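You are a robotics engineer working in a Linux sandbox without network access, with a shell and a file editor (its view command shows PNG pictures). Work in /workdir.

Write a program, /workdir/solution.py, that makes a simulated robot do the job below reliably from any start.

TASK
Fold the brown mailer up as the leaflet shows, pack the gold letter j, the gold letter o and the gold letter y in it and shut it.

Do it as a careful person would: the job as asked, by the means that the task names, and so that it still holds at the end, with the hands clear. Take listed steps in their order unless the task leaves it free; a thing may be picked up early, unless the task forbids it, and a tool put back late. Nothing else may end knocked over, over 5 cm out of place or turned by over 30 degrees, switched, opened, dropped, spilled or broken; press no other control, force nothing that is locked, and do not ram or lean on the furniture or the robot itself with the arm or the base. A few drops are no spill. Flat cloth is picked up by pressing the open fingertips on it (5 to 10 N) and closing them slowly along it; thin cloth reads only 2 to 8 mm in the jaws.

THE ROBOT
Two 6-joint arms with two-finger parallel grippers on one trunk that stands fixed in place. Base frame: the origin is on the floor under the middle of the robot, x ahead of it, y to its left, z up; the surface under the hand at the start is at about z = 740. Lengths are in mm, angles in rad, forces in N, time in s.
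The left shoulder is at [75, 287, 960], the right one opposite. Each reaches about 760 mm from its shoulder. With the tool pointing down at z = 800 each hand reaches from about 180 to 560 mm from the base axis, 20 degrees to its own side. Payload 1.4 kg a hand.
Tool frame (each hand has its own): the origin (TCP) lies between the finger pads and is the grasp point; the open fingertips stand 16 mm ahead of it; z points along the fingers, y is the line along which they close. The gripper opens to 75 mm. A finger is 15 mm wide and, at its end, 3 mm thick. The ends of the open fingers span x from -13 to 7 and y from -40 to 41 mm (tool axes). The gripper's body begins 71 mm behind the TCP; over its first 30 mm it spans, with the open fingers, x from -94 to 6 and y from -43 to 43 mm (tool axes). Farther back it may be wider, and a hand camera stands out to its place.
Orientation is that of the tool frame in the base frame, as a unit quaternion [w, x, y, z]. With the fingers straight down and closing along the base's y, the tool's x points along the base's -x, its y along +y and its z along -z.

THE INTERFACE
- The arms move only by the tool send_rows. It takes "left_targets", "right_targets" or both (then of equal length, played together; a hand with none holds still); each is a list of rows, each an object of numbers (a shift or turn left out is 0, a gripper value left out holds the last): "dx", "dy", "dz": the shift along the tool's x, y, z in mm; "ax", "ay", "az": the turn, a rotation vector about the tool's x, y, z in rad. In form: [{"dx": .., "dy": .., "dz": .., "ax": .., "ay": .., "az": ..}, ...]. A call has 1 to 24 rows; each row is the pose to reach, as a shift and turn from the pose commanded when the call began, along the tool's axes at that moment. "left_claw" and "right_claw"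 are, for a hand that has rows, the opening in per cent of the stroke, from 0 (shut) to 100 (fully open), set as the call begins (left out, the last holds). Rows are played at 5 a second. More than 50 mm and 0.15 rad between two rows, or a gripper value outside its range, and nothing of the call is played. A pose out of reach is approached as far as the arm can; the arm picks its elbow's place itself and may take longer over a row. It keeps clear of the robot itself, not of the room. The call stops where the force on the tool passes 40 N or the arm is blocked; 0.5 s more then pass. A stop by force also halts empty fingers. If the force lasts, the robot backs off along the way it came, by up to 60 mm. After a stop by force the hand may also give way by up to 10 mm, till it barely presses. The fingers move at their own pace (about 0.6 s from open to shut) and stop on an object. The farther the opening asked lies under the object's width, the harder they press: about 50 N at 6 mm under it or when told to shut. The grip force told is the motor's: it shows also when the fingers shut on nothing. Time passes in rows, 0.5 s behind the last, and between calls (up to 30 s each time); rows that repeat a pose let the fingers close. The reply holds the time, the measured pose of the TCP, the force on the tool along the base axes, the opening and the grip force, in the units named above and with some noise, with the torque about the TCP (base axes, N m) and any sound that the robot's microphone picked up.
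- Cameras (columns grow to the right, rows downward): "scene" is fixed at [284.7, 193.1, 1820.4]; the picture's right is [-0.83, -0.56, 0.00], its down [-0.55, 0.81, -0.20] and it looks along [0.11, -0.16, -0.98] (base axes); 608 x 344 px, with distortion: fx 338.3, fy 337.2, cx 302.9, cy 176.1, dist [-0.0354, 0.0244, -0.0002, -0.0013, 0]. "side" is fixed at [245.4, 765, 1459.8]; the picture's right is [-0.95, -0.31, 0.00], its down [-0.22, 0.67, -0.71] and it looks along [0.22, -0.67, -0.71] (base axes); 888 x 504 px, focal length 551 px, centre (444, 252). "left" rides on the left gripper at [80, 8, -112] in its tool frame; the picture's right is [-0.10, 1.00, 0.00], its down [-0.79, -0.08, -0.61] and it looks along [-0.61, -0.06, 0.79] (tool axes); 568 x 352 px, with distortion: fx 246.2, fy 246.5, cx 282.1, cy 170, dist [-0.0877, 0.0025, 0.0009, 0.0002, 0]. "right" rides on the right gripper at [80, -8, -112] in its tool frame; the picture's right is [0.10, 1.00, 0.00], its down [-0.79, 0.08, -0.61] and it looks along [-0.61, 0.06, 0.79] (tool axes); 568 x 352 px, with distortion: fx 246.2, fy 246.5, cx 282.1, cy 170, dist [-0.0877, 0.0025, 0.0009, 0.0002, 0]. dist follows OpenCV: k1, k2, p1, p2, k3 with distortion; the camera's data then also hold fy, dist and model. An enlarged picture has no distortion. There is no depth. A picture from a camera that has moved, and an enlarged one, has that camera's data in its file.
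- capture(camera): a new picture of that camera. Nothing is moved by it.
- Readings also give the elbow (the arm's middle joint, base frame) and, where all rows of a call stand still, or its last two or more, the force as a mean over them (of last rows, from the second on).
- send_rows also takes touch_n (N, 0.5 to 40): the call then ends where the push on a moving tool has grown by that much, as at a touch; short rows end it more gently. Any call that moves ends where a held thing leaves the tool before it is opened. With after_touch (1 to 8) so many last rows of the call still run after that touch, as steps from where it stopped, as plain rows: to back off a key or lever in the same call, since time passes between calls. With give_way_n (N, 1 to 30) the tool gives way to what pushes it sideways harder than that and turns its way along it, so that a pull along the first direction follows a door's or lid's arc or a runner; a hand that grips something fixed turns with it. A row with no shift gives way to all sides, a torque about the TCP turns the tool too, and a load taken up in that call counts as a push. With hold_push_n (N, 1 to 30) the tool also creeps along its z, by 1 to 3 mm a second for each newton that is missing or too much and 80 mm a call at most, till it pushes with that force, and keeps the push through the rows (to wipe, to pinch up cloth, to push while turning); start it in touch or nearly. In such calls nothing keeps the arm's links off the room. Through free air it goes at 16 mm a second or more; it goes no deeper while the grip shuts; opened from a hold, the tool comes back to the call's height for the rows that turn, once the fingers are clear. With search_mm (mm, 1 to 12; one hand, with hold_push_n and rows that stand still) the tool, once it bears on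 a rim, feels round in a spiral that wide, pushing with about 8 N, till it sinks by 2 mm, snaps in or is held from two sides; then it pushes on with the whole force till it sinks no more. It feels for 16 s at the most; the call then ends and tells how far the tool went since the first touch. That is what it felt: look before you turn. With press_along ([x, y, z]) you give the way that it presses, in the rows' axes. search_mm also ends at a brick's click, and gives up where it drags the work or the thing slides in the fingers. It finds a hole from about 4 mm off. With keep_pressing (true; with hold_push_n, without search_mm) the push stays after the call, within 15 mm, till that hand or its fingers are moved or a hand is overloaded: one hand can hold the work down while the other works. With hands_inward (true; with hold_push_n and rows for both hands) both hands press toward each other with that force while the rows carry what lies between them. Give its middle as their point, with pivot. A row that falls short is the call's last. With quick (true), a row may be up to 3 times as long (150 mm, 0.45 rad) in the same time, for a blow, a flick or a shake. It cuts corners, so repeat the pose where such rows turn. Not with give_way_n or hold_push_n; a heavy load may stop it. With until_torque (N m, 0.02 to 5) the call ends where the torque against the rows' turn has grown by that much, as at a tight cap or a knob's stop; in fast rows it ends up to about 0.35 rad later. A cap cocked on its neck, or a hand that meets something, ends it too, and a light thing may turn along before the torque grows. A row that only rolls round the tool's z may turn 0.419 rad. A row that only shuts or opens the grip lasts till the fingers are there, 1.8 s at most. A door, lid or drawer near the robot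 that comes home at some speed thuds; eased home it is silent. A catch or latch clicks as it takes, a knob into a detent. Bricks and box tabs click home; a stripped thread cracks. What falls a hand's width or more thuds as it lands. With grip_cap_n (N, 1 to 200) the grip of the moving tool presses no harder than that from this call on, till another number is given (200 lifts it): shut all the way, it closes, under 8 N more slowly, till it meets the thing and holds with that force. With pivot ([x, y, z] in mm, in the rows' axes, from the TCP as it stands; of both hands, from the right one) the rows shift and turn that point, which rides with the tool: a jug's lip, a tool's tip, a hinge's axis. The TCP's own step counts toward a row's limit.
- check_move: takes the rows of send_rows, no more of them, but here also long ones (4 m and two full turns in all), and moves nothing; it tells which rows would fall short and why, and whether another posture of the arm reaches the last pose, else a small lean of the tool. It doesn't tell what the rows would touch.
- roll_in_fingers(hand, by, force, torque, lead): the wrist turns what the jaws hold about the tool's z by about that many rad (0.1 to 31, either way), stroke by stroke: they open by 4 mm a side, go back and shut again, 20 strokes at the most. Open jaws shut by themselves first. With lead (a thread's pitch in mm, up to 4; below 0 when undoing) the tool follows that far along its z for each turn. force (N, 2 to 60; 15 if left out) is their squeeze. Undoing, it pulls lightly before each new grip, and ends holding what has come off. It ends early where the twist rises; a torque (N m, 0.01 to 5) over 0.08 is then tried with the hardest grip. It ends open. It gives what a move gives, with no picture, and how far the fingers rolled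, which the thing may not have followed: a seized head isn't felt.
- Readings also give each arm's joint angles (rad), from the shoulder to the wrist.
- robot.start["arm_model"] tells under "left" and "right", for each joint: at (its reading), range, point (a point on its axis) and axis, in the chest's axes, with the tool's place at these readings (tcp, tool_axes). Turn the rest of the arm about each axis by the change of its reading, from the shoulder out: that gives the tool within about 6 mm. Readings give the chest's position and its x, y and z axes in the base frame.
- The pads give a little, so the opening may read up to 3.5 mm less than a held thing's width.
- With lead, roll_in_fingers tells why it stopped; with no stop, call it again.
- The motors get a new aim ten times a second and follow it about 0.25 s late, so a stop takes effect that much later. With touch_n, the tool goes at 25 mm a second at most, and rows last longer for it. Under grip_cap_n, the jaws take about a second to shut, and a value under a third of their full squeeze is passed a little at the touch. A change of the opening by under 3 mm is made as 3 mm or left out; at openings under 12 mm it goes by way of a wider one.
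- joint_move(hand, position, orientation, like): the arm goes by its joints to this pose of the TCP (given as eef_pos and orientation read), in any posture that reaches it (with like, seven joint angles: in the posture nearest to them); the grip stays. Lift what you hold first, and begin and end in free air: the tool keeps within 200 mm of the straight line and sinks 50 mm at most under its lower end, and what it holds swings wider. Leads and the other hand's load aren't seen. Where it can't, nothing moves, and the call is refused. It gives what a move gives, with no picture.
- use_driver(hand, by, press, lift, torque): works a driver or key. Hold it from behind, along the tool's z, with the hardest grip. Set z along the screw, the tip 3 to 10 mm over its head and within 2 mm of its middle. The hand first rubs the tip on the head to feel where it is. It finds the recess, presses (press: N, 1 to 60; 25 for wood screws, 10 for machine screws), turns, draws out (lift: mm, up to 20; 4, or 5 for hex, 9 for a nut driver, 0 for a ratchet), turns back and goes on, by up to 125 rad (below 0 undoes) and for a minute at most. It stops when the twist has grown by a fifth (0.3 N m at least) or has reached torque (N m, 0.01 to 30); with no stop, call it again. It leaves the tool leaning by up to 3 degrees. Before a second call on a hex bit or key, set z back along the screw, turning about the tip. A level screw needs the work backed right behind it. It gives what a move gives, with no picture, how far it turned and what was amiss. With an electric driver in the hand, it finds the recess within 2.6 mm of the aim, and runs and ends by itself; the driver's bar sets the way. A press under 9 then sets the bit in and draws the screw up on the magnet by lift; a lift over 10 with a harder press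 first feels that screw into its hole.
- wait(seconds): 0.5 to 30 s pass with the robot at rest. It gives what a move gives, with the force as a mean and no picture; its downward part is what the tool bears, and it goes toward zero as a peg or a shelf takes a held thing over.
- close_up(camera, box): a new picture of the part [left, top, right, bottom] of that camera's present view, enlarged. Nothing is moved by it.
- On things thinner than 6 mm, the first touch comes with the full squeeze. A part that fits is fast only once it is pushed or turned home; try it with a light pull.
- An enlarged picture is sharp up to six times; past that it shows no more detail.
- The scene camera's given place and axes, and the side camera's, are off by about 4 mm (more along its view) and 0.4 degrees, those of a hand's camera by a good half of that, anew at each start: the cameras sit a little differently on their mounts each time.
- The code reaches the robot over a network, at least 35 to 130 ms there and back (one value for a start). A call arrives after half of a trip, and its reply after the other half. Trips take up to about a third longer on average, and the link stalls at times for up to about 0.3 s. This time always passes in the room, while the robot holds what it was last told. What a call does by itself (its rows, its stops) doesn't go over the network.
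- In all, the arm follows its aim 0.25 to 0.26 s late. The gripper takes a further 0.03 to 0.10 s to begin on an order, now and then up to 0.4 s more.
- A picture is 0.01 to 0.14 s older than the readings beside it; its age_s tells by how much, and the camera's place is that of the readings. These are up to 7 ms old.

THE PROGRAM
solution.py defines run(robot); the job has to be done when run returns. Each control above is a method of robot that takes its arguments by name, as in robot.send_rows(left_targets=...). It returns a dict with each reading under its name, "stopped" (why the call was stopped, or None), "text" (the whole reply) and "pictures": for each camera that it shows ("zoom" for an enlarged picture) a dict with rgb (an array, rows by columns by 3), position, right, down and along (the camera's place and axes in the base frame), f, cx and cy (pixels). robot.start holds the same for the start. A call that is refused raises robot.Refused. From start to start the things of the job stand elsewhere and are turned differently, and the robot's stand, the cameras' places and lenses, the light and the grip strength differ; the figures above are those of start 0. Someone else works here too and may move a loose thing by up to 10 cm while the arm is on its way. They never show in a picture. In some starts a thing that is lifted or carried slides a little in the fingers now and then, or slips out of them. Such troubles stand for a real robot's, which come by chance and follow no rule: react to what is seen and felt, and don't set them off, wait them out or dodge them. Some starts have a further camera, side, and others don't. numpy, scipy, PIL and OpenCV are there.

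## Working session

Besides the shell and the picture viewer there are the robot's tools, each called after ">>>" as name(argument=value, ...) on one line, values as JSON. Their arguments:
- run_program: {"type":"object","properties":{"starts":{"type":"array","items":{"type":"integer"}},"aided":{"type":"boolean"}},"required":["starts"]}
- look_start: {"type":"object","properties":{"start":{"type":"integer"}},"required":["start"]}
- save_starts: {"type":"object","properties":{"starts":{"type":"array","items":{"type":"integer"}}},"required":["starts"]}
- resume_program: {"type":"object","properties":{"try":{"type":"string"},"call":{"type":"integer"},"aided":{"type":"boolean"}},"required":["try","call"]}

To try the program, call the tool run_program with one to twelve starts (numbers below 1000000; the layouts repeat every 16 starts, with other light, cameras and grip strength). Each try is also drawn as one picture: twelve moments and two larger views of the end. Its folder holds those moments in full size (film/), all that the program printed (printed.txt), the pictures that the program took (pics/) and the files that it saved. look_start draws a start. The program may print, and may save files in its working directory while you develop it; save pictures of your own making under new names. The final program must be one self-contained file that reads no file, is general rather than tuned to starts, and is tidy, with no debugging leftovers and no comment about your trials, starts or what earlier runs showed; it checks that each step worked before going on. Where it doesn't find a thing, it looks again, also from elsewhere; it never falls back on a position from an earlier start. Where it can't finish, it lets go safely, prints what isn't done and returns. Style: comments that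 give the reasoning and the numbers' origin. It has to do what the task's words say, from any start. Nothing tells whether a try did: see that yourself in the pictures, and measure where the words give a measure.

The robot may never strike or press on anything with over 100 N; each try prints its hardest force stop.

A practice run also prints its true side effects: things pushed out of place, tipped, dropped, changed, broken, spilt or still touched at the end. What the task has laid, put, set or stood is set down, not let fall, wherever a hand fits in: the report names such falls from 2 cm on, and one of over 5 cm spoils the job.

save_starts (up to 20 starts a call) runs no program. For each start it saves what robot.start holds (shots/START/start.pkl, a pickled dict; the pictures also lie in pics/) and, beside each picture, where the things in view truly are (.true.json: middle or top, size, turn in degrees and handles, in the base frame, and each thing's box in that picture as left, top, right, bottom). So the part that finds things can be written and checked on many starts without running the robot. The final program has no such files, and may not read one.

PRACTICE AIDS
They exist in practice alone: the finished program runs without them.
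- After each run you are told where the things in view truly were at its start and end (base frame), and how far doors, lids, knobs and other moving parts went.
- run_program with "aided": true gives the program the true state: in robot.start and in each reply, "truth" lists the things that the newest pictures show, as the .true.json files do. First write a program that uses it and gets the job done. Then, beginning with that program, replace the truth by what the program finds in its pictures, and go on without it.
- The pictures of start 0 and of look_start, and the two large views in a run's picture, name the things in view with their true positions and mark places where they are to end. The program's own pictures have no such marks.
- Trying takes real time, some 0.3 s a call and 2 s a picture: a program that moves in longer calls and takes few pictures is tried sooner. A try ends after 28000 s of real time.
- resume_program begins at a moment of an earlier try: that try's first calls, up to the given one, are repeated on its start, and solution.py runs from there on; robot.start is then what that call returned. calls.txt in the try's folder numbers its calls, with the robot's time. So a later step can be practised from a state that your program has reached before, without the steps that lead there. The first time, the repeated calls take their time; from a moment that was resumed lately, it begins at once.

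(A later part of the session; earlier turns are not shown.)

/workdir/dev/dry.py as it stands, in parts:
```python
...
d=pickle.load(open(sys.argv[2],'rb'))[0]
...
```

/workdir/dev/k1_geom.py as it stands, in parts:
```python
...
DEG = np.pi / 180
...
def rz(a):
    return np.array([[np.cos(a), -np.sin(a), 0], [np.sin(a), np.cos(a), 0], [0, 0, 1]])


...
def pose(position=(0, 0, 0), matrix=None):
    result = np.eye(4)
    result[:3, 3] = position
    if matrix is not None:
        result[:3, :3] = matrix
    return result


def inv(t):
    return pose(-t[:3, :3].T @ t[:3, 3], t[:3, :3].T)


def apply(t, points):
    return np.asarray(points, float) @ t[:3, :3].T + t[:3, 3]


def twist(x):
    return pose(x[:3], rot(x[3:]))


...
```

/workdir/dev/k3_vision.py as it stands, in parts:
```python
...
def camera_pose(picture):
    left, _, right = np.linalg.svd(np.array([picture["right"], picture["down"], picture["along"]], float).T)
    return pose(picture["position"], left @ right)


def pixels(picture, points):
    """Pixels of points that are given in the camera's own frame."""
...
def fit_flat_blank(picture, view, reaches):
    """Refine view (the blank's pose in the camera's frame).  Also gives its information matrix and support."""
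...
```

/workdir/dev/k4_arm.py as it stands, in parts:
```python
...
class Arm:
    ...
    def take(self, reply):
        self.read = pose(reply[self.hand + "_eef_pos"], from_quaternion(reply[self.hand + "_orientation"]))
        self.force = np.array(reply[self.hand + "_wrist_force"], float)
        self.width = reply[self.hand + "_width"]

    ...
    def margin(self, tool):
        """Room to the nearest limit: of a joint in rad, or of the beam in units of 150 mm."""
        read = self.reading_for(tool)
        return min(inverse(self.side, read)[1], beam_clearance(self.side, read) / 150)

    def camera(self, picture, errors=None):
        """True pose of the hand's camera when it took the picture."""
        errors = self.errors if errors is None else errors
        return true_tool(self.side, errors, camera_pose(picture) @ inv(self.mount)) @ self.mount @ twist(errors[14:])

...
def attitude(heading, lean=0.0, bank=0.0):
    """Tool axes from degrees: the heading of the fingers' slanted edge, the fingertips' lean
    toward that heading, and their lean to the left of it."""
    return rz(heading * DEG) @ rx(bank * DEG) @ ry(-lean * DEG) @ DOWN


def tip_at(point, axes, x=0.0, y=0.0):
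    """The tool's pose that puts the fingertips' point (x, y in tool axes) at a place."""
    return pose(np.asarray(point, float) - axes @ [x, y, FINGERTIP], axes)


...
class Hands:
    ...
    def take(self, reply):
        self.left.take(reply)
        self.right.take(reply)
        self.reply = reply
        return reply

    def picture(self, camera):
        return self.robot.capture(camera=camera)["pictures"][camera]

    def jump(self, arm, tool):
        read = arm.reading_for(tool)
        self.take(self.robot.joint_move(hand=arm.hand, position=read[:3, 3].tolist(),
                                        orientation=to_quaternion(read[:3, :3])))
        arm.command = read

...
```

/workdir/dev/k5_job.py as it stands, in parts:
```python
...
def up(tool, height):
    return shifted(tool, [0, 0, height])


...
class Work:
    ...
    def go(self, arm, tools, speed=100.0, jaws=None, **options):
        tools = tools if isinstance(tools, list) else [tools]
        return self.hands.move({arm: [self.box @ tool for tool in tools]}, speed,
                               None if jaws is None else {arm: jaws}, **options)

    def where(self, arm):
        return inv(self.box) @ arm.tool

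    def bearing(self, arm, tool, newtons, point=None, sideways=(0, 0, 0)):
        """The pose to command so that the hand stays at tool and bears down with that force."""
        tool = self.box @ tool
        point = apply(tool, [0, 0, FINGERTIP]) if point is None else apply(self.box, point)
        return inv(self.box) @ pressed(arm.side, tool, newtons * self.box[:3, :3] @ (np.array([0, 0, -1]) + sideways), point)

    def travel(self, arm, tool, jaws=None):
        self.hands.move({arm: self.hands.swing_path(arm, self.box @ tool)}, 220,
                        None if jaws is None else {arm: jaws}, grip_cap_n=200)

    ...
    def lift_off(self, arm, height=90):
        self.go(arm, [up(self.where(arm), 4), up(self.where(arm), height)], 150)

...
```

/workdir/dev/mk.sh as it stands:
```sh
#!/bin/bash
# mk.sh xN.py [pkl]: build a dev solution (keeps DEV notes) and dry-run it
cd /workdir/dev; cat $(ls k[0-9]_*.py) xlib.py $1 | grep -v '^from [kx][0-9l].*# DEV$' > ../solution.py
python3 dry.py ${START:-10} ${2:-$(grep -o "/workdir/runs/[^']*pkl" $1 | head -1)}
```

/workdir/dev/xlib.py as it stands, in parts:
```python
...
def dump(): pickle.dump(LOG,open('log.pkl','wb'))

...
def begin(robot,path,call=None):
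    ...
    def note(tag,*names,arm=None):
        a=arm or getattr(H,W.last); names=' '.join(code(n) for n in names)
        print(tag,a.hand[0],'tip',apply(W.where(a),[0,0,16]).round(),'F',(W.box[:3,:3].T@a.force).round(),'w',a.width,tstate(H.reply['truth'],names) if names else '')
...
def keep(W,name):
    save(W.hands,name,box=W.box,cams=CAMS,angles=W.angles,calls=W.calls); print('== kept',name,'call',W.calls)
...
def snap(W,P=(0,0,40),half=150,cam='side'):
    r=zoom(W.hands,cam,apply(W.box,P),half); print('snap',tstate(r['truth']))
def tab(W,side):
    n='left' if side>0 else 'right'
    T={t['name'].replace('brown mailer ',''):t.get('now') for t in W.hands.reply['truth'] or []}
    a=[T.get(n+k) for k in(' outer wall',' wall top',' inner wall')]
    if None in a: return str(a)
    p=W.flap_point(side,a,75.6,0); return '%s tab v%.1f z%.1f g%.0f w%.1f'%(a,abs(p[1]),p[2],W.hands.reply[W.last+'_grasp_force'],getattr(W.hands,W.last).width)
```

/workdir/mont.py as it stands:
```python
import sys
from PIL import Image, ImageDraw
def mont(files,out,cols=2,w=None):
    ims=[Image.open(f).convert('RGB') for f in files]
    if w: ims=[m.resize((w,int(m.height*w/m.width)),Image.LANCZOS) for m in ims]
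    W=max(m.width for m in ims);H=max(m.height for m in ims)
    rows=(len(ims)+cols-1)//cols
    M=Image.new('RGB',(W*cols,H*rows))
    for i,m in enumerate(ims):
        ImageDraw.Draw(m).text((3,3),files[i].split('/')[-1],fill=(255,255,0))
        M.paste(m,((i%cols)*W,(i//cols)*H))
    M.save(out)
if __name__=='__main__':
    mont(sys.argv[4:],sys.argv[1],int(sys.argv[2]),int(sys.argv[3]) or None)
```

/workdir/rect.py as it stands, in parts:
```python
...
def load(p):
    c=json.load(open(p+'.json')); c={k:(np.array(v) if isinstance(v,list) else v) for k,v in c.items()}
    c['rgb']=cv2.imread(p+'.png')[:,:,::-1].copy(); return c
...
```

>>> resume_program(try="runs/030_start10", call=234, aided=true)

```text
start 10: the program ran to its end; ended at 501 s after 21 calls; force stops 1, the hardest at 40 N; side effects: none; picture: runs/032_start10/film.png
truly, at the start (base frame, mm): brown mailer middle [358.0, 60.0, 741.0], turned -82.0 degrees; gold letter j middle [638.0, -323.0, 757.0], turned -109.0 degrees; brown mailer inside top [362.0, 60.0, 743.0], turned -82.0 degrees; gold letter o middle [554.0, -295.0, 757.0], turned -109.0 degrees; gold letter y middle [471.0, -267.0, 757.0], turned -109.0 degrees; brown mailer front wall middle [260.0, 46.0, 741.0], turned to 0.0 degrees (shut 90.0, open 0.0); brown mailer right front ear middle [278.0, -75.0, 741.0], turned to 0.0 degrees (shut 90.0, open 0.0); brown mailer right outer wall middle [376.0, -75.0, 741.0], turned to 0.0 degrees (shut 90.0, open 0.0); brown mailer left front ear middle [245.0, 168.0, 741.0], turned to -0.0 degrees (shut 90.0, open 0.0); brown mailer right wall top middle [382.0, -116.0, 741.0], turned to 0.0 degrees (shut 90.0, open 0.0); brown mailer left outer wall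 middle [340.0, 194.0, 741.0], turned to 0.0 degrees (shut 90.0, open 0.0); brown mailer back wall middle [456.0, 73.0, 741.0], turned to -0.0 degrees (shut 90.0, open 0.0); brown mailer right back ear middle [471.0, -49.0, 741.0], turned to 0.0 degrees (shut 90.0, open 0.0); brown mailer right inner wall middle [387.0, -156.0, 741.0], turned to 0.0 degrees (shut 90.0, open 0.0); brown mailer left wall top middle [335.0, 235.0, 741.0], turned to 0.0 degrees (shut 90.0, open 0.0); brown mailer left back ear middle [439.0, 194.0, 741.0], turned to 0.0 degrees (shut 90.0, open 0.0)
truly, at the end (base frame, mm): brown mailer middle [375.0, 197.0, 741.0], turned -70.0 degrees; gold letter j middle [638.0, -323.0, 757.0], turned -109.0 degrees; brown mailer inside top [379.0, 198.0, 743.0], turned -70.0 degrees; gold letter o middle [554.0, -295.0, 757.0], turned -109.0 degrees; gold letter y middle [471.0, -267.0, 757.0], turned -109.0 degrees; brown mailer left inner wall middle [337.0, 305.0, 821.0], turned to 58.6 degrees (shut 90.0, open 0.0); brown mailer left front ear middle [285.0, 267.0, 787.0], turned to 87.9 degrees (shut 90.0, open 0.0); brown mailer left wall top middle [326.0, 336.0, 801.0], turned to 47.0 degrees (shut 90.0, open 0.0); brown mailer right front ear middle [350.0, 84.0, 787.0], turned to 83.5 degrees (shut 90.0, open 0.0); brown mailer right back ear middle [475.0, 123.0, 786.0], turned to 73.2 degrees (shut 90.0, open 0.0); brown mailer left outer wall middle [334.0, 313.0, 770.0], turned to 48.1 degrees (shut 90.0, open 0.0); brown mailer right outer wall middle [420.0, 70.0, 752.0], turned to 15.6 degrees (shut 90.0, open 0.0); brown mailer left back ear middle [407.0, 311.0, 786.0], turned to 85.4 degrees (shut 90.0, open 0.0); brown mailer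 front wall middle [296.0, 169.0, 771.0], turned to 52.9 degrees (shut 90.0, open 0.0); brown mailer right wall top middle [433.0, 33.0, 763.0], turned to 0.7 degrees (shut 90.0, open 0.0); brown mailer right inner wall middle [445.0, 1.0, 784.0], turned to 17.9 degrees (shut 90.0, open 0.0)
truly, parts that move: brown mailer front wall turns from 90 (shut) to 0 (open) degrees: 0 at the start, 0 to 90.1 on the way, 52.9 at the end; brown mailer right front ear turns from 90 (shut) to 0 (open) degrees: 0 at the start, 0 to 92.1 on the way, 83.5 at the end; brown mailer right outer wall turns from 90 (shut) to 0 (open) degrees: 0 at the start, 0 to 15.6 on the way, 15.6 at the end; brown mailer left front ear turns from 90 (shut) to 0 (open) degrees: -0 at the start, -0 to 89.9 on the way, 87.9 at the end; brown mailer right wall top turns from 90 (shut) to 0 (open) degrees: 0 at the start, 0 to 0.7 on the way, 0.7 at the end; brown mailer left outer wall turns from 90 (shut) to 0 (open) degrees: 0 at the start, 0 to 90 on the way, 48.1 at the end; brown mailer back wall turns from 90 (shut) to 0 (open) degrees: -0 at the start, -0 to 91 on the way, 43.8 at the end; brown mailer right back ear turns from 90 (shut) to 0 (open) degrees: 0 at the start, 0 to 90.7 on the way, 73.2 at the end
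50 [90.0, 70.1, 110.0] tab v92.0 z3.2 g45 w8.5
30 [90.0, 70.1, 110.0] tab v92.0 z3.2 g45 w8.5
20 [90.0, 70.2, 109.9] tab v92.0 z3.2 g45 w8.5
12 [90.0, 70.2, 109.9] tab v92.0 z3.2 g45 w8.5
8 [90.0, 70.2, 109.9] tab v92.0 z3.2 g44 w8.5
5 [90.0, 70.2, 109.9] tab v92.0 z3.2 g44 w8.5
3 [90.0, 70.2, 109.9] tab v92.0 z3.2 g45 w8.5
down 8 [90.0, 70.5, 109.6] tab v92.0 z3.2 g44 w8.5
 l tip [-24.  94.  19.] F [-2.  1. 17.] w 8.5 
down 16 [90.0, 70.6, 109.6] tab v92.1 z3.2 g45 w8.5
 l tip [-25.  95.  19.] F [ 1. -0. 22.] w 8.5 
  * 245 stops so far: 1, the hardest at 40 N | stopped in row 2 (left hand): the force on the tool passed its limit at 40 N (the readings are from after the stop); the 
open [89.9, 69.4, 108.5] tab v89.2 z3.4 g0 w30.3
top 5 [87.2, 44.2, 71.1] tab v27.6 z52.6 g40 w0.0
top 12 [88.4, 39.9, 86.4] tab v34.0 z38.8 g41 w0.0
top 22 [88.5, 40.1, 89.0] tab v36.1 z35.7 g40 w0.0
off [48.2, 47.0, 58.6] tab v79.8 z97.6 g40 w0.0
== kept f call 252
R off r tip [ -1. -66. 125.] F [ 0.  0. -2.] w 65.9 box[375, 197, 741] y20 t0 B=44 F=53 Li=59 Lo=48 Lt=47
snap box[375, 197, 741] y20 t0 F=53 Lbe=85 Lfe=88 Li=59 Lo=48 Lt=47 Rbe=73 Rfe=84 Ri=18 Ro=16 Rt=1
== kept g call 255
```

```bash
cd /workdir/dev
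cat > x14.py <<'EOF'
from xlib import *  # DEV
def run(robot):
    W=begin(robot,'/workdir/runs/030_start10/e.pkl'); L,R=W.left,W.right
    N=[(n,1) for n in('outer','rim','inner')]
    T=inv(W.box)@L.aim
    for cap in (6,9,12,16,21,28):
        W.go(L,T,jaws=18,grip_cap_n=200,rest=1); print('open',tab(W,1))
        W.go(L,T,jaws=0,grip_cap_n=cap,rest=4); print(cap,tab(W,1))
    W.go(L,T,20,jaws=30,grip_cap_n=200,rest=1); print('open',tab(W,1))
    W.go(L,up(W.where(L),90),80)
    ax=attitude(78,0)
    W.travel(L,tip_at([-22,92,100],ax),jaws=0)
    W.go(L,tip_at([-22,92,84],ax),50)
    for n in (5,12,22):
        W.go(L,W.bearing(L,tip_at([-22,92,78],ax),n),30,rest=2); print('top',n,tab(W,1))
    W.go(L,tip_at([-22,94,120],ax),80); print('off',tab(W,1)); keep(W,'f')
    W.go(R,W.where(R),30); W.lift_off(R,60); W.note('R off',"box",'front','back',*N)
    snap(W,half=130); keep(W,'g')
EOF
./mk.sh x14.py
```

```text
dry ok, calls 23
```

>>> resume_program(try="runs/030_start10", call=234, aided=true)

```text
start 10: the program ran to its end; ended at 511 s after 23 calls; force stops 0; side effects: none; picture: runs/033_start10/film.png
truly, at the start (base frame, mm): brown mailer middle [358.0, 60.0, 741.0], turned -82.0 degrees; gold letter j middle [638.0, -323.0, 757.0], turned -109.0 degrees; brown mailer inside top [362.0, 60.0, 743.0], turned -82.0 degrees; gold letter o middle [554.0, -295.0, 757.0], turned -109.0 degrees; gold letter y middle [471.0, -267.0, 757.0], turned -109.0 degrees; brown mailer front wall middle [260.0, 46.0, 741.0], turned to 0.0 degrees (shut 90.0, open 0.0); brown mailer right front ear middle [278.0, -75.0, 741.0], turned to 0.0 degrees (shut 90.0, open 0.0); brown mailer right outer wall middle [376.0, -75.0, 741.0], turned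 to 0.0 degrees (shut 90.0, open 0.0); brown mailer left front ear middle [245.0, 168.0, 741.0], turned to -0.0 degrees (shut 90.0, open 0.0); brown mailer right wall top middle [382.0, -116.0, 741.0], turned to 0.0 degrees (shut 90.0, open 0.0); brown mailer left outer wall middle [340.0, 194.0, 741.0], turned to 0.0 degrees (shut 90.0, open 0.0); brown mailer back wall middle [456.0, 73.0, 741.0], turned to -0.0 degrees (shut 90.0, open 0.0); brown mailer right back ear middle [471.0, -49.0, 741.0], turned to 0.0 degrees (shut 90.0, open 0.0); brown mailer right inner wall middle [387.0, -156.0, 741.0], turned to 0.0 degrees (shut 90.0, open 0.0); brown mailer left wall top middle [335.0, 235.0, 741.0], turned to 0.0 degrees (shut 90.0, open 0.0); brown mailer left back ear middle [439.0, 194.0, 741.0], turned to 0.0 degrees (shut 90.0, open 0.0)
truly, at the end (base frame, mm): brown mailer middle [376.0, 182.0, 742.0], turned -66.0 degrees; gold letter j middle [638.0, -323.0, 757.0], turned -109.0 degrees; brown mailer inside top [380.0, 184.0, 743.0], turned -66.0 degrees; gold letter o middle [554.0, -295.0, 757.0], turned -109.0 degrees; gold letter y middle [471.0, -267.0, 757.0], turned -109.0 degrees; brown mailer left inner wall middle [330.0, 287.0, 817.0], turned to 60.7 degrees (shut 90.0, open 0.0); brown mailer left front ear middle [282.0, 244.0, 787.0], turned to 89.4 degrees (shut 90.0, open 0.0); brown mailer left wall top middle [315.0, 319.0, 799.0], turned to 50.5 degrees (shut 90.0, open 0.0); brown mailer left outer wall middle [326.0, 296.0, 769.0], turned to 46.5 degrees (shut 90.0, open 0.0); brown mailer right front ear middle [359.0, 71.0, 787.0], turned to 90.1 degrees (shut 90.0, open 0.0); brown mailer right back ear middle [477.0, 122.0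, 787.0], turned to 88.5 degrees (shut 90.0, open 0.0); brown mailer left back ear middle [400.0, 297.0, 787.0], turned to 88.9 degrees (shut 90.0, open 0.0); brown mailer right outer wall middle [431.0, 59.0, 752.0], turned to 15.9 degrees (shut 90.0, open 0.0); brown mailer front wall middle [299.0, 148.0, 771.0], turned to 53.0 degrees (shut 90.0, open 0.0); brown mailer right wall top middle [447.0, 23.0, 763.0], turned to 0.7 degrees (shut 90.0, open 0.0); brown mailer back wall middle [457.0, 218.0, 768.0], turned to 44.3 degrees (shut 90.0, open 0.0)
truly, parts that move: brown mailer front wall turns from 90 (shut) to 0 (open) degrees: 0 at the start, 0 to 90.1 on the way, 53 at the end; brown mailer right front ear turns from 90 (shut) to 0 (open) degrees: 0 at the start, 0 to 92.1 on the way, 90.1 at the end; brown mailer right outer wall turns from 90 (shut) to 0 (open) degrees: 0 at the start, 0 to 15.9 on the way, 15.9 at the end; brown mailer left front ear turns from 90 (shut) to 0 (open) degrees: -0 at the start, -0 to 89.6 on the way, 89.4 at the end; brown mailer right wall top turns from 90 (shut) to 0 (open) degrees: 0 at the start, 0 to 0.7 on the way, 0.7 at the end; brown mailer left outer wall turns from 90 (shut) to 0 (open) degrees: 0 at the start, 0 to 90 on the way, 46.5 at the end; brown mailer back wall turns from 90 (shut) to 0 (open) degrees: -0 at the start, -0 to 91 on the way, 44.3 at the end; brown mailer right back ear turns from 90 (shut) to 0 (open) degrees: 0 at the start, 0 to 90.8 on the way, 88.5 at the end
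open [89.9, 69.4, 109.4] tab v90.4 z3.3 g0 w17.4
6 [90.0, 69.9, 110.2] tab v92.0 z3.2 g21 w8.9
open [89.9, 69.5, 108.3] tab v89.0 z3.4 g0 w17.8
9 [90.0, 69.6, 110.4] tab v91.9 z3.3 g13 w8.9
open [89.8, 69.5, 108.1] tab v88.8 z3.4 g0 w18.1
12 [90.0, 69.7, 110.3] tab v91.9 z3.3 g37 w8.5
open [89.8, 69.5, 108.2] tab v88.9 z3.4 g0 w17.8
16 [90.0, 70.2, 109.9] tab v92.0 z3.2 g36 w8.5
open [89.9, 69.3, 109.7] tab v90.6 z3.3 g0 w17.8
21 [90.0, 70.1, 110.0] tab v92.0 z3.2 g38 w8.5
open [89.9, 69.3, 109.6] tab v90.5 z3.3 g0 w17.8
28 [90.0, 70.1, 109.9] tab v91.9 z3.2 g40 w8.5
open [89.9, 69.3, 109.7] tab v90.6 z3.3 g0 w29.6
top 5 [89.9, 69.3, 109.6] tab v90.5 z3.3 g46 w0.0
top 12 [90.0, 69.5, 109.3] tab v90.3 z3.3 g46 w0.0
top 22 [89.9, 69.7, 109.2] tab v90.5 z3.3 g46 w0.0
off [89.9, 69.4, 109.4] tab v90.4 z3.3 g46 w0.0
== kept f call 254
R off r tip [  0. -66. 136.] F [-2.  0.  1.] w 65.9 box[376, 182, 742] y24 t0 B=44 F=53 Li=61 Lo=46 Lt=50
snap box[376, 182, 742] y24 t0 B=44 F=53 Lbe=89 Lfe=89 Li=61 Lo=46 Lt=50 Rbe=88 Rfe=90 Ro=16 Rt=1
== kept g call 257
```

```bash
cd /workdir; cat rect.py | head -40; ls runs | head -40; for r in 001 002 003 004; do ls runs/${r}_*/pics 2>/dev/null | grep png | head -30 | tr '\n' ' '; echo; done
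```

```text
import json,cv2,numpy as np
def load(p):
    c=json.load(open(p+'.json')); c={k:(np.array(v) if isinstance(v,list) else v) for k,v in c.items()}
    c['rgb']=cv2.imread(p+'.png')[:,:,::-1].copy(); return c
def proj(c,P):
    d=np.asarray(P,float)-c['position']; z=d@c['along']; x=d@c['right']/z; y=d@c['down']/z
    if 'dist' in c:
        k1,k2,p1,p2,k3=c['dist']; r2=x*x+y*y; k=1+k1*r2+k2*r2*r2+k3*r2**3
        x,y=x*k+2*p1*x*y+p2*(r2+2*x*x), y*k+p1*(r2+2*y*y)+2*p2*x*y
    return np.stack([c['cx']+c['f']*x,c['cy']+c.get('fy',c['f'])*y],-1)
if __name__=='__main__':
    c=load('runs/002_start0/pics/006_zoom')
    a=np.radians(-3.6); S=3
    u,v=np.meshgrid(np.arange(-160,350,1/S),np.arange(270,-270,-1/S))
    P=np.stack([359+u*np.cos(a)-v*np.sin(a),178+u*np.sin(a)+v*np.cos(a),0*u+743],-1)
    m=proj(c,P).astype(np.float32)
    im=cv2.remap(c['rgb'],m[...,0],m[...,1],cv2.INTER_CUBIC)
    im=np.clip(im*1.5,0,255).astype(np.uint8)
    for g in range(-150,350,50):
        cv2.line(im,((g+160)*S,0),((g+160)*S,15),(255,0,0)); cv2.putText(im,str(g),((g+160)*S,30),0,.5,(255,0,0))
    cv2.imwrite('pics/m.png',im[:,:,::-1])
002_start0
003_start0
004_start15
004_start6
005_start10
006_start10
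007_start10
008_start10
009_start10
010_start10
011_start10
012_start10
013_start10
014_start10
015_start10
016_start10
017_start10
018_start10
019_start10
020_start10
021_start10
022_start10
023_start10
024_start10
025_start10
026_start10
027_start10
028_start10
029_start10
030_start10
031_start10
032_start10
033_start10

000_left.png 000_right.png 000_scene.png 000_side.png 001_zoom.png 002_zoom.png 003_zoom.png 004_zoom.png 005_zoom.png 006_zoom.png 009_scene.png 010_zoom.png 011_zoom.png 
000_left.png 000_right.png 000_scene.png 000_side.png 005_zoom.png 007_zoom.png 010_zoom.png 011_zoom.png 013_left.png 018_zoom.png 019_zoom.png 023_zoom.png 024_zoom.png 026_left.png 
000_left.png 000_right.png 000_scene.png 000_side.png 004_left.png 008_left.png 011_left.png 016_left.png 020_left.png 025_left.png 030_left.png 034_left.png 037_left.png 042_left.png 045_left.png 049_left.png 052_left.png 057_left.png 062_left.png 066_left.png 074_right.png 077_right.png 088_right.png 101_right.png 105_right.png 108_right.png 116_right.png 133_right.png 144_right.png 148_right.png 
```

```bash
cd /workdir; python3 mont.py pics/m.png 3 420 runs/003_start0/pics/0{05,07,10,11,18,19,23,24}_zoom.png runs/002_start0/pics/006_zoom.png
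```

```text
(no output)
```

View /workdir/pics/m.png

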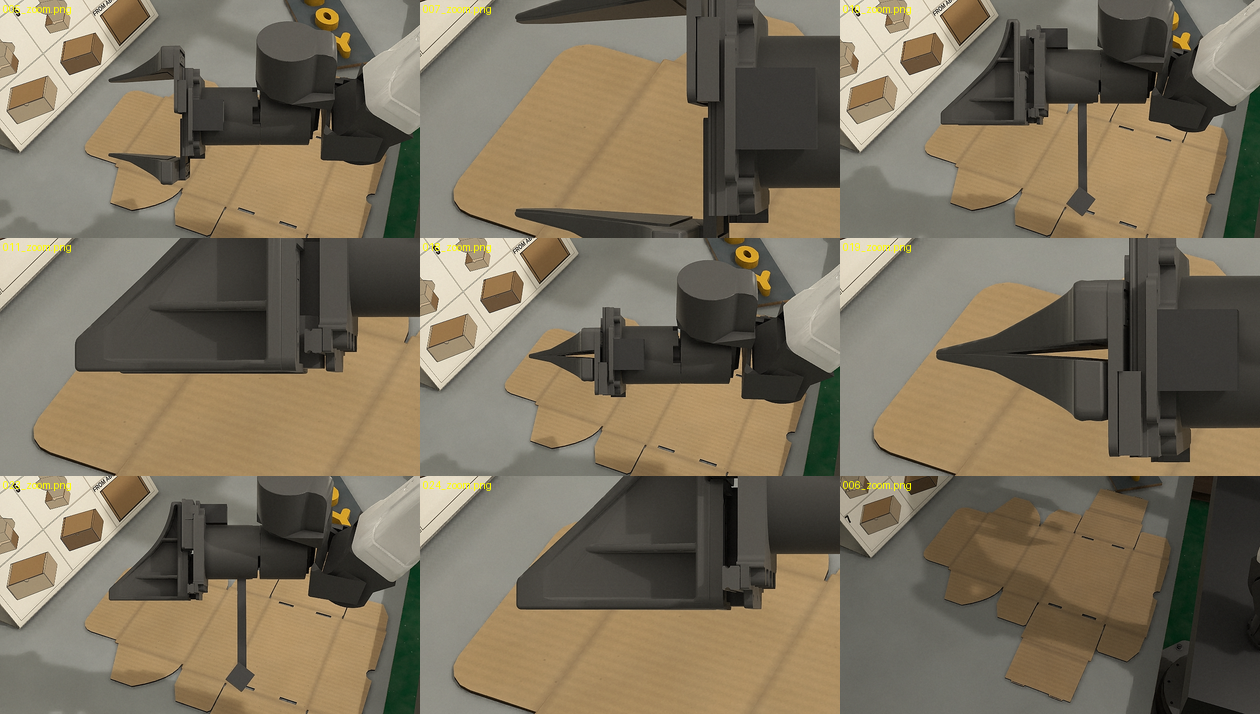

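```bash
cd /workdir/dev; cat > x15.py <<'EOF'
from xlib import *  # DEV
def run(robot):
    W=begin(robot,'/workdir/runs/005_start10/cal.pkl'); L,R=W.left,W.right; H=W.hands
    Rm=attitude(0,-37); 
    for k,(u,v,h) in enumerate([(-32,91.5,135),(0,0,200),(-32,250,135)]):
        T=pose(np.array([u,v,h])-Rm@[80,0,-112],Rm)
        if L.margin(W.box@T)<0.02: Rm=attitude(0,-15); T=pose(np.array([u,v,h])-Rm@[80,0,-112],Rm)
        print(L.margin(W.box@T))
        H.jump(L,W.box@T); H.take(H.robot.wait(seconds=.5)); p=H.picture('left')
        for P in ([[u,v,3]] if k!=1 else [[-32,91.5,3],[-32,-91.5,3]]):
            c=pixels(p,apply(inv(L.camera(p))@W.box,P)); print(c)
            H.robot.close_up(camera='left',box=[float(x) for x in (c[0]-47,c[1]-29,c[0]+47,c[1]+29)])
        pickle.dump((inv(W.box)@L.camera(p),camera_pose(p)),open('cam%d.pkl'%k,'wb'))
EOF
./mk.sh x15.py
```

```text
dry ok, calls 13
```

>>> resume_program(try="runs/005_start10", call=38, aided=true)

```text
start 10: the program crashed; ended at 39 s after 8 calls; force stops 0; side effects: none; picture: runs/034_start10/film.png
truly, at the start (base frame, mm): brown mailer middle [358.0, 60.0, 741.0], turned -82.0 degrees; gold letter j middle [638.0, -323.0, 757.0], turned -109.0 degrees; brown mailer inside top [362.0, 60.0, 743.0], turned -82.0 degrees; gold letter o middle [554.0, -295.0, 757.0], turned -109.0 degrees; gold letter y middle [471.0, -267.0, 757.0], turned -109.0 degrees; brown mailer front wall middle [260.0, 46.0, 741.0], turned to 0.0 degrees (shut 90.0, open 0.0); brown mailer right front ear middle [278.0, -75.0, 741.0], turned to 0.0 degrees (shut 90.0, open 0.0); brown mailer right outer wall middle [376.0, -75.0, 741.0], turned to 0.0 degrees (shut 90.0, open 0.0);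 brown mailer left front ear middle [245.0, 168.0, 741.0], turned to -0.0 degrees (shut 90.0, open 0.0); brown mailer right wall top middle [382.0, -116.0, 741.0], turned to 0.0 degrees (shut 90.0, open 0.0); brown mailer left outer wall middle [340.0, 194.0, 741.0], turned to 0.0 degrees (shut 90.0, open 0.0); brown mailer back wall middle [456.0, 73.0, 741.0], turned to -0.0 degrees (shut 90.0, open 0.0); brown mailer right back ear middle [471.0, -49.0, 741.0], turned to 0.0 degrees (shut 90.0, open 0.0); brown mailer right inner wall middle [387.0, -156.0, 741.0], turned to 0.0 degrees (shut 90.0, open 0.0); brown mailer left wall top middle [335.0, 235.0, 741.0], turned to 0.0 degrees (shut 90.0, open 0.0); brown mailer left back ear middle [439.0, 194.0, 741.0], turned to 0.0 degrees (shut 90.0, open 0.0)
truly, at the end (base frame, mm): brown mailer middle [337.0, 31.0, 742.0], turned -79.0 degrees; gold letter j middle [638.0, -323.0, 757.0], turned -109.0 degrees; brown mailer inside top [341.0, 31.0, 743.0], turned -79.0 degrees; gold letter o middle [554.0, -295.0, 757.0], turned -109.0 degrees; gold letter y middle [471.0, -267.0, 757.0], turned -109.0 degrees; brown mailer back wall middle [435.0, 50.0, 742.0], turned to 0.0 degrees (shut 90.0, open 0.0); brown mailer left back ear middle [409.0, 170.0, 742.0], turned to 0.2 degrees (shut 90.0, open 0.0); brown mailer lid middle [530.0, 69.0, 742.0], turned to -0.0 degrees (shut 90.0, open 0.0); brown mailer left outer wall middle [311.0, 164.0, 742.0], turned to 0.0 degrees (shut 90.0, open 0.0); brown mailer right back ear middle [457.0, -71.0, 742.0], turned to 0.0 degrees (shut 90.0, open 0.0); brown mailer left lid wing middle [507.0, 182.0, 742.0], turned to 0.1 degrees (shut 90.0, open 0.0); brown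 mailer left wall top middle [303.0, 204.0, 742.0], turned to 0.7 degrees (shut 90.0, open 0.0); brown mailer front wall middle [241.0, 11.0, 742.0], turned to 0.0 degrees (shut 90.0, open 0.0); brown mailer right outer wall middle [364.0, -103.0, 742.0], turned to -0.0 degrees (shut 90.0, open 0.0); brown mailer right lid wing middle [553.0, -44.0, 742.0], turned to 0.0 degrees (shut 90.0, open 0.0); brown mailer left front ear middle [218.0, 132.0, 742.0], turned to 0.4 degrees (shut 90.0, open 0.0)
truly, parts that move: brown mailer front wall turns from 90 (shut) to 0 (open) degrees: 0 at the start, 0 to 0 on the way, 0 at the end; brown mailer right front ear turns from 90 (shut) to 0 (open) degrees: 0 at the start, 0 to 0.3 on the way, 0.3 at the end; brown mailer right outer wall turns from 90 (shut) to 0 (open) degrees: 0 at the start, 0 to 0 on the way, -0 at the end; brown mailer left front ear turns from 90 (shut) to 0 (open) degrees: -0 at the start, -0 to 0.4 on the way, 0.4 at the end; brown mailer right wall top turns from 90 (shut) to 0 (open) degrees: 0 at the start, 0 to 0 on the way, 0 at the end; brown mailer left outer wall turns from 90 (shut) to 0 (open) degrees: 0 at the start, 0 to 0 on the way, 0 at the end; brown mailer back wall turns from 90 (shut) to 0 (open) degrees: -0 at the start, -0 to -0 on the way, 0 at the end; brown mailer right back ear turns from 90 (shut) to 0 (open) degrees: 0 at the start, 0 to 0 on the way, 0 at the end
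0.30587124589978565
[284. 166.]
0.16575511917074337
[401.7  16.9]
Traceback (most recent call last):
  File "solution.py", line 872, in run
    H.robot.close_up(camera='left',box=[float(x) for x in (c[0]-47,c[1]-29,c[0]+47,c[1]+29)])
    ~~~~~~~~~~~~~~~~^^^^^^^^^^^^^^^^^^^^^^^^^^^^^^^^^^^^^^^^^^^^^^^^^^^^^^^^^^^^^^^^^^^^^^^^^
  File "solution.py", line 836, in g
    W.calls+=1; r=f(**k)
                  ~^^^^^
Refused: -12.086694789166557 is not a number from 0 to 352
```

```bash
cd /workdir; ls runs/034_start10/pics; python3 mont.py pics/m.png 2 568 $(ls runs/034_start10/pics/*.png | tail -3)
```

```text
048_left.json
048_left.png
049_zoom.json
049_zoom.png
053_left.json
053_left.png
```

View /workdir/pics/m.png

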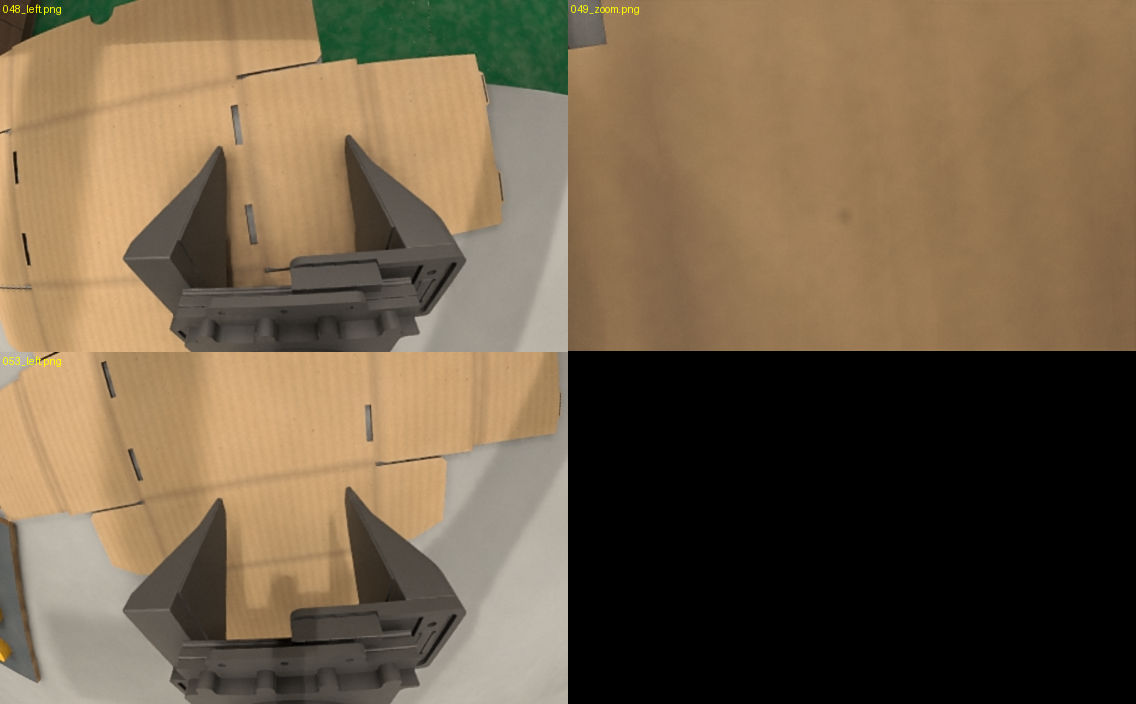

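```bash
cd /workdir; cat > /tmp/a.py <<'EOF'
import sys; sys.path.insert(0,'/workdir/dev'); sys.path.insert(0,'/workdir')
from k3_vision import *
import rect,pickle
p=rect.load('runs/034_start10/pics/048_left')
cam=pickle.load(open('runs/034_start10/cam0.pkl','rb'))[0]
box0=pose([358,60,740],rz(8*DEG)); box1=pose([337,31,740],rz(11*DEG))
view=inv(cam)@inv(box0)@box1
view,info,sup=fit_flat_blank(p,view,(25,15,8,4,3)); print(sup, inv(view)[:3,3])
S=8
ims=[]
for v0,v1 in((80,108),(240,268),(-80,-108)):
    u,v=np.meshgrid(np.arange(-65,65,1/S),np.linspace(v0,v1,28*S))
    m=pixels(p,apply(view,np.stack([u,v,0*u+3],-1))).astype(np.float32)
    im=cv2.remap(p['rgb'],m[...,0],m[...,1],cv2.INTER_CUBIC)
    for g in range(0,28,2):
        cv2.line(im,(500,g*S),(520,g*S),(255,0,0)); cv2.putText(im,str(abs(v0)+g),(522,g*S+4),0,.35,(0,0,255))
    ims.append(im)
cv2.imwrite('pics/m.png',np.vstack(ims)[:,:,::-1])
EOF
python3 /tmp/a.py
```

```text
19 [ 14.45453089  61.43017663 178.7199572 ]
```

View /workdir/pics/m.png

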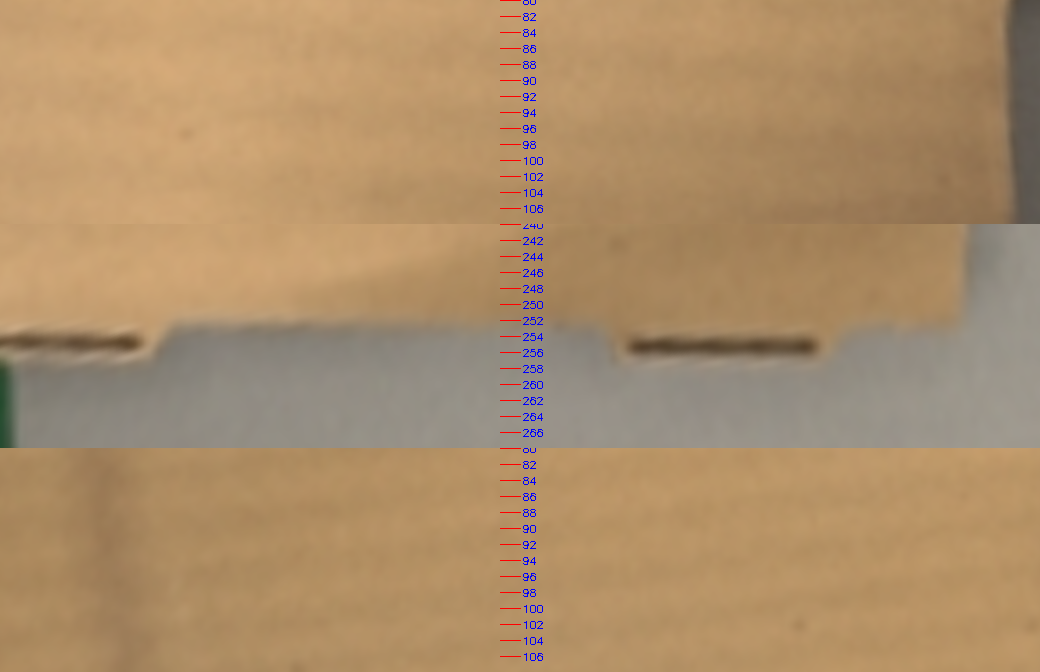

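```bash
cd /workdir; cat > /tmp/a.py <<'EOF'
import sys; sys.path.insert(0,'/workdir/dev'); sys.path.insert(0,'/workdir')
from k3_vision import *
import rect,pickle
p=rect.load('runs/034_start10/pics/048_left')
cam=pickle.load(open('runs/034_start10/cam0.pkl','rb'))[0]
view=inv(cam)
P=np.array([[-32.5,91.5,3],[32.5,91.5,3],[-32.5,-91.5,3],[32.5,-91.5,3],[-55.7,252.5,3],[55.7,252.5,3]]); px=np.array([(237,124), (251,224),(16,167), (26,249),(475,55),(502,222)])
f=least_squares(lambda x:(pixels(p,apply(twist(x)@view,P))-px).ravel(),np.zeros(6)); view=twist(f.x)@view; print(f.fun.round(1))
view,info,sup=fit_flat_blank(p,view,(8,4,3)); print(sup, inv(view)[:3,3])
S=8
ims=[]
for v0,v1 in((80,108),(240,268),(-80,-108)):
    u,v=np.meshgrid(np.arange(-65,65,1/S),np.linspace(v0,v1,28*S))
    m=pixels(p,apply(view,np.stack([u,v,0*u+3],-1))).astype(np.float32)
    im=cv2.remap(p['rgb'],m[...,0],m[...,1],cv2.INTER_CUBIC)
    for g in range(0,28,2):
        cv2.line(im,(500,g*S),(520,g*S),(255,0,0)); cv2.putText(im,str(abs(v0)+g),(522,g*S+4),0,.35,(0,0,255))
    ims.append(im)
cv2.imwrite('pics/m.png',np.vstack(ims)[:,:,::-1])
EOF
python3 /tmp/a.py
```

```text
[ 0.1 -0.1  0.5  0.3 -0.2 -0.3  0.2 -0.  -0.6 -0.6  0.   0.7]
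15 [  4.96487493 140.15614036 164.20318112]
```

View /workdir/pics/m.png

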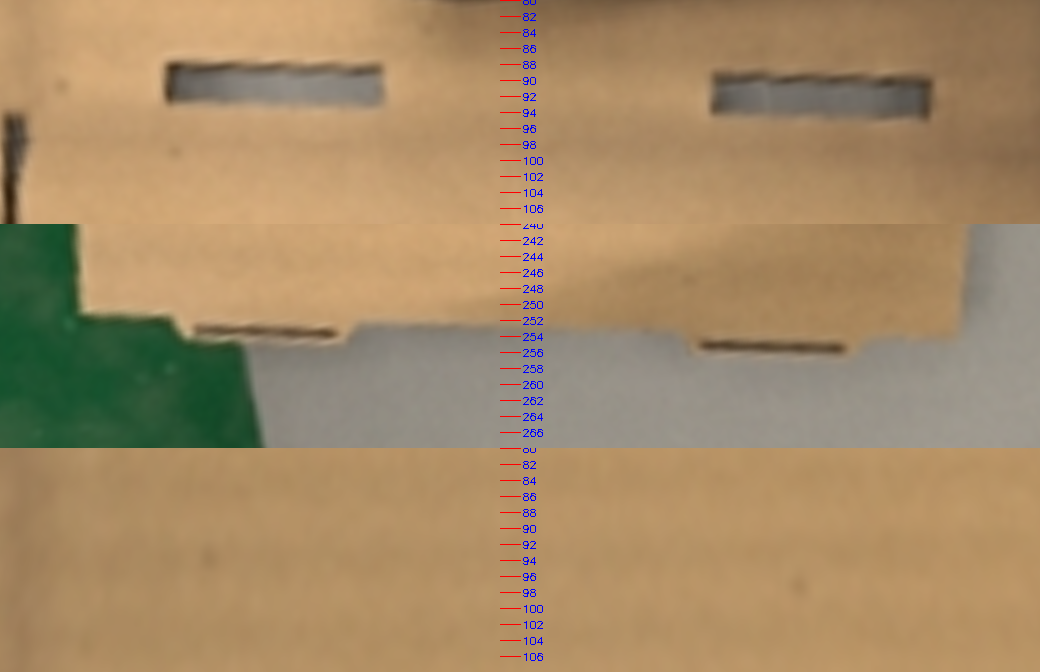

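```bash
cd /workdir/dev; cat >> xlib.py <<'EOF'
def handzoom(W,arm,P,half=47):
    H=W.hands; H.take(H.robot.wait(seconds=.5)); p=H.picture(arm.hand)
    for q in P:
        c=np.clip(pixels(p,apply(inv(arm.camera(p))@W.box,q)),[half+1,half*.62+1],[566-half,350-half*.62])
        H.robot.close_up(camera=arm.hand,box=[float(x) for x in (c[0]-half,c[1]-half*.62,c[0]+half,c[1]+half*.62)])
EOF
cat > x15.py <<'EOF'
from xlib import *  # DEV
def run(robot):
    W=begin(robot,'/workdir/runs/033_start10/f.pkl'); L,R=W.left,W.right; H=W.hands
    W.travel(L,tip_at([-24,80,112],attitude(80,0)),jaws=75)
    handzoom(W,L,[(-32,91,3),(32,91,3)])
    print(tab(W,1))
EOF
CARD=1 ./mk.sh x15.py
```

```text
dry ok, calls 5
```

>>> resume_program(try="runs/033_start10", call=254, aided=true)

```text
start 10: the program ran to its end; ended at 508 s after 5 calls; force stops 0; side effects: joy box right front ear is still touched; joy box right back ear is still touched; picture: runs/035_start10/film.png
truly, at the start (base frame, mm): brown mailer middle [358.0, 60.0, 741.0], turned -82.0 degrees; gold letter j middle [638.0, -323.0, 757.0], turned -109.0 degrees; brown mailer inside top [362.0, 60.0, 743.0], turned -82.0 degrees; gold letter o middle [554.0, -295.0, 757.0], turned -109.0 degrees; gold letter y middle [471.0, -267.0, 757.0], turned -109.0 degrees; brown mailer front wall middle [260.0, 46.0, 741.0], turned to 0.0 degrees (shut 90.0, open 0.0); brown mailer right front ear middle [278.0, -75.0, 741.0], turned to 0.0 degrees (shut 90.0, open 0.0); brown mailer right outer wall middle [376.0, -75.0, 741.0], turned to 0.0 degrees (shut 90.0, open 0.0); brown mailer left front ear middle [245.0, 168.0, 741.0], turned to -0.0 degrees (shut 90.0, open 0.0); brown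 mailer right wall top middle [382.0, -116.0, 741.0], turned to 0.0 degrees (shut 90.0, open 0.0); brown mailer left outer wall middle [340.0, 194.0, 741.0], turned to 0.0 degrees (shut 90.0, open 0.0); brown mailer back wall middle [456.0, 73.0, 741.0], turned to -0.0 degrees (shut 90.0, open 0.0); brown mailer right back ear middle [471.0, -49.0, 741.0], turned to 0.0 degrees (shut 90.0, open 0.0); brown mailer right inner wall middle [387.0, -156.0, 741.0], turned to 0.0 degrees (shut 90.0, open 0.0); brown mailer left wall top middle [335.0, 235.0, 741.0], turned to 0.0 degrees (shut 90.0, open 0.0); brown mailer left back ear middle [439.0, 194.0, 741.0], turned to 0.0 degrees (shut 90.0, open 0.0)
truly, at the end (base frame, mm): brown mailer middle [377.0, 182.0, 741.0], turned -66.0 degrees; gold letter j middle [638.0, -323.0, 757.0], turned -109.0 degrees; brown mailer inside top [380.0, 184.0, 743.0], turned -66.0 degrees; gold letter o middle [554.0, -295.0, 757.0], turned -109.0 degrees; gold letter y middle [471.0, -267.0, 757.0], turned -109.0 degrees; brown mailer left wall top middle [338.0, 269.0, 818.0], turned to 69.3 degrees (shut 90.0, open 0.0); brown mailer right back ear middle [445.0, 109.0, 777.0], turned to 90.4 degrees (shut 90.0, open 0.0); brown mailer right front ear middle [384.0, 82.0, 778.0], turned to 92.1 degrees (shut 90.0, open 0.0); brown mailer right lid wing middle [478.0, 101.0, 876.0], turned to -1.2 degrees (shut 90.0, open 0.0); brown mailer left inner wall middle [340.0, 265.0, 782.0], turned to 109.4 degrees (shut 90.0, open 0.0); brown mailer left front ear middle [307.0, 255.0, 778.0], turned to 89.6 degrees (shut 90.0, open 0.0); brown mailer left lid wing middle [385.0, 312.0, 876.0], turned to -1.4 degrees (shut 90.0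, open 0.0); brown mailer right outer wall middle [431.0, 59.0, 752.0], turned to 15.7 degrees (shut 90.0, open 0.0); brown mailer left outer wall middle [337.0, 272.0, 779.0], turned to 89.9 degrees (shut 90.0, open 0.0); brown mailer back wall middle [432.0, 207.0, 779.0], turned to 91.0 degrees (shut 90.0, open 0.0); brown mailer front wall middle [320.0, 157.0, 779.0], turned to 89.9 degrees (shut 90.0, open 0.0)
truly, parts that move: brown mailer front wall turns from 90 (shut) to 0 (open) degrees: 0 at the start, 0 to 90.1 on the way, 89.9 at the end; brown mailer right front ear turns from 90 (shut) to 0 (open) degrees: 0 at the start, 0 to 92.1 on the way, 92.1 at the end; brown mailer right outer wall turns from 90 (shut) to 0 (open) degrees: 0 at the start, 0 to 15.7 on the way, 15.7 at the end; brown mailer left front ear turns from 90 (shut) to 0 (open) degrees: -0 at the start, -0 to 89.6 on the way, 89.6 at the end; brown mailer right wall top turns from 90 (shut) to 0 (open) degrees: 0 at the start, 0 to 0 on the way, 0 at the end; brown mailer left outer wall turns from 90 (shut) to 0 (open) degrees: 0 at the start, 0 to 90 on the way, 89.9 at the end; brown mailer back wall turns from 90 (shut) to 0 (open) degrees: -0 at the start, -0 to 91 on the way, 91 at the end; brown mailer right back ear turns from 90 (shut) to 0 (open) degrees: 0 at the start, 0 to 90.8 on the way, 90.4 at the end
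[89.9, 69.3, 109.4] tab v90.2 z3.3 g0 w75.1
```

```bash
cd /workdir; ls runs/035_start10/pics; python3 mont.py pics/m.png 2 568 $(ls runs/035_start10/pics/*.png | tail -3)
```

```text
311_left.json
311_left.png
312_zoom.json
312_zoom.png
313_zoom.json
313_zoom.png
```

View /workdir/pics/m.png

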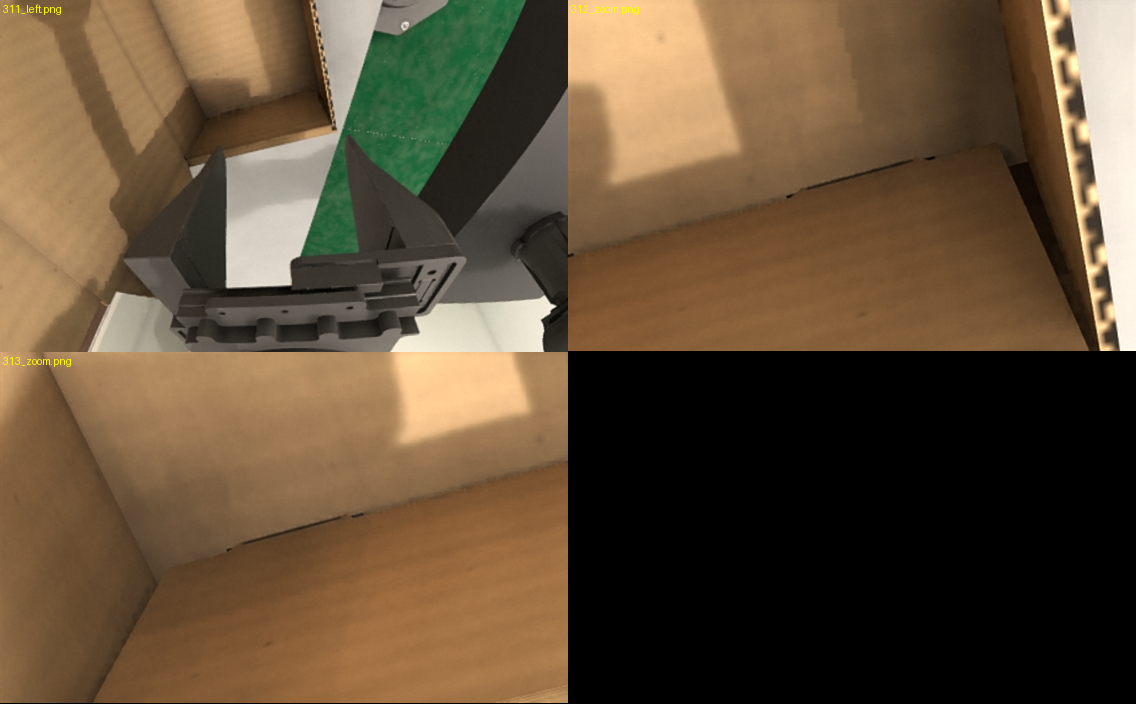

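```bash
cd /workdir/dev; cat > x14.py <<'EOF'
from xlib import *  # DEV
def run(robot):
    W=begin(robot,'/workdir/runs/030_start10/e.pkl'); L,R=W.left,W.right
    N=[(n,1) for n in('outer','rim','inner')]
    T=inv(W.box)@L.aim
    for w in (11,10.5,10,9.5,9,8.5,8,7.5,7):
        W.go(L,T,jaws=16,grip_cap_n=200,rest=1); a=tab(W,1)
        W.go(L,T,jaws=w,grip_cap_n=200,rest=3); print(w,a.split('tab')[1][:11],tab(W,1))
    W.go(L,T,20,jaws=30,grip_cap_n=200,rest=1); print('open',tab(W,1))
    keep(W,'f')
EOF
./mk.sh x14.py
```

```text
Traceback (most recent call last):
  File "/workdir/dev/dry.py", line 82, in <module>
    runpy.run_path('/workdir/solution.py')['run'](F)
    ~~~~~~~~~~~~~~~~~~~~~~~~~~~~~~~~~~~~~~~~~~~~~^^^
  File "/workdir/solution.py", line 873, in run
    W.go(L,T,jaws=w,grip_cap_n=200,rest=3); print(w,a.split('tab')[1][:11],tab(W,1))
                                                    ~~~~~~~~~~~~~~^^^
IndexError: list index out of range
```

```bash
cd /workdir/dev; sed -i "s/a.split('tab')\[1\]\[:11\]/a.split('tab')[-1][:11]/" x14.py; ./mk.sh x14.py
```

```text
dry ok, calls 19
```

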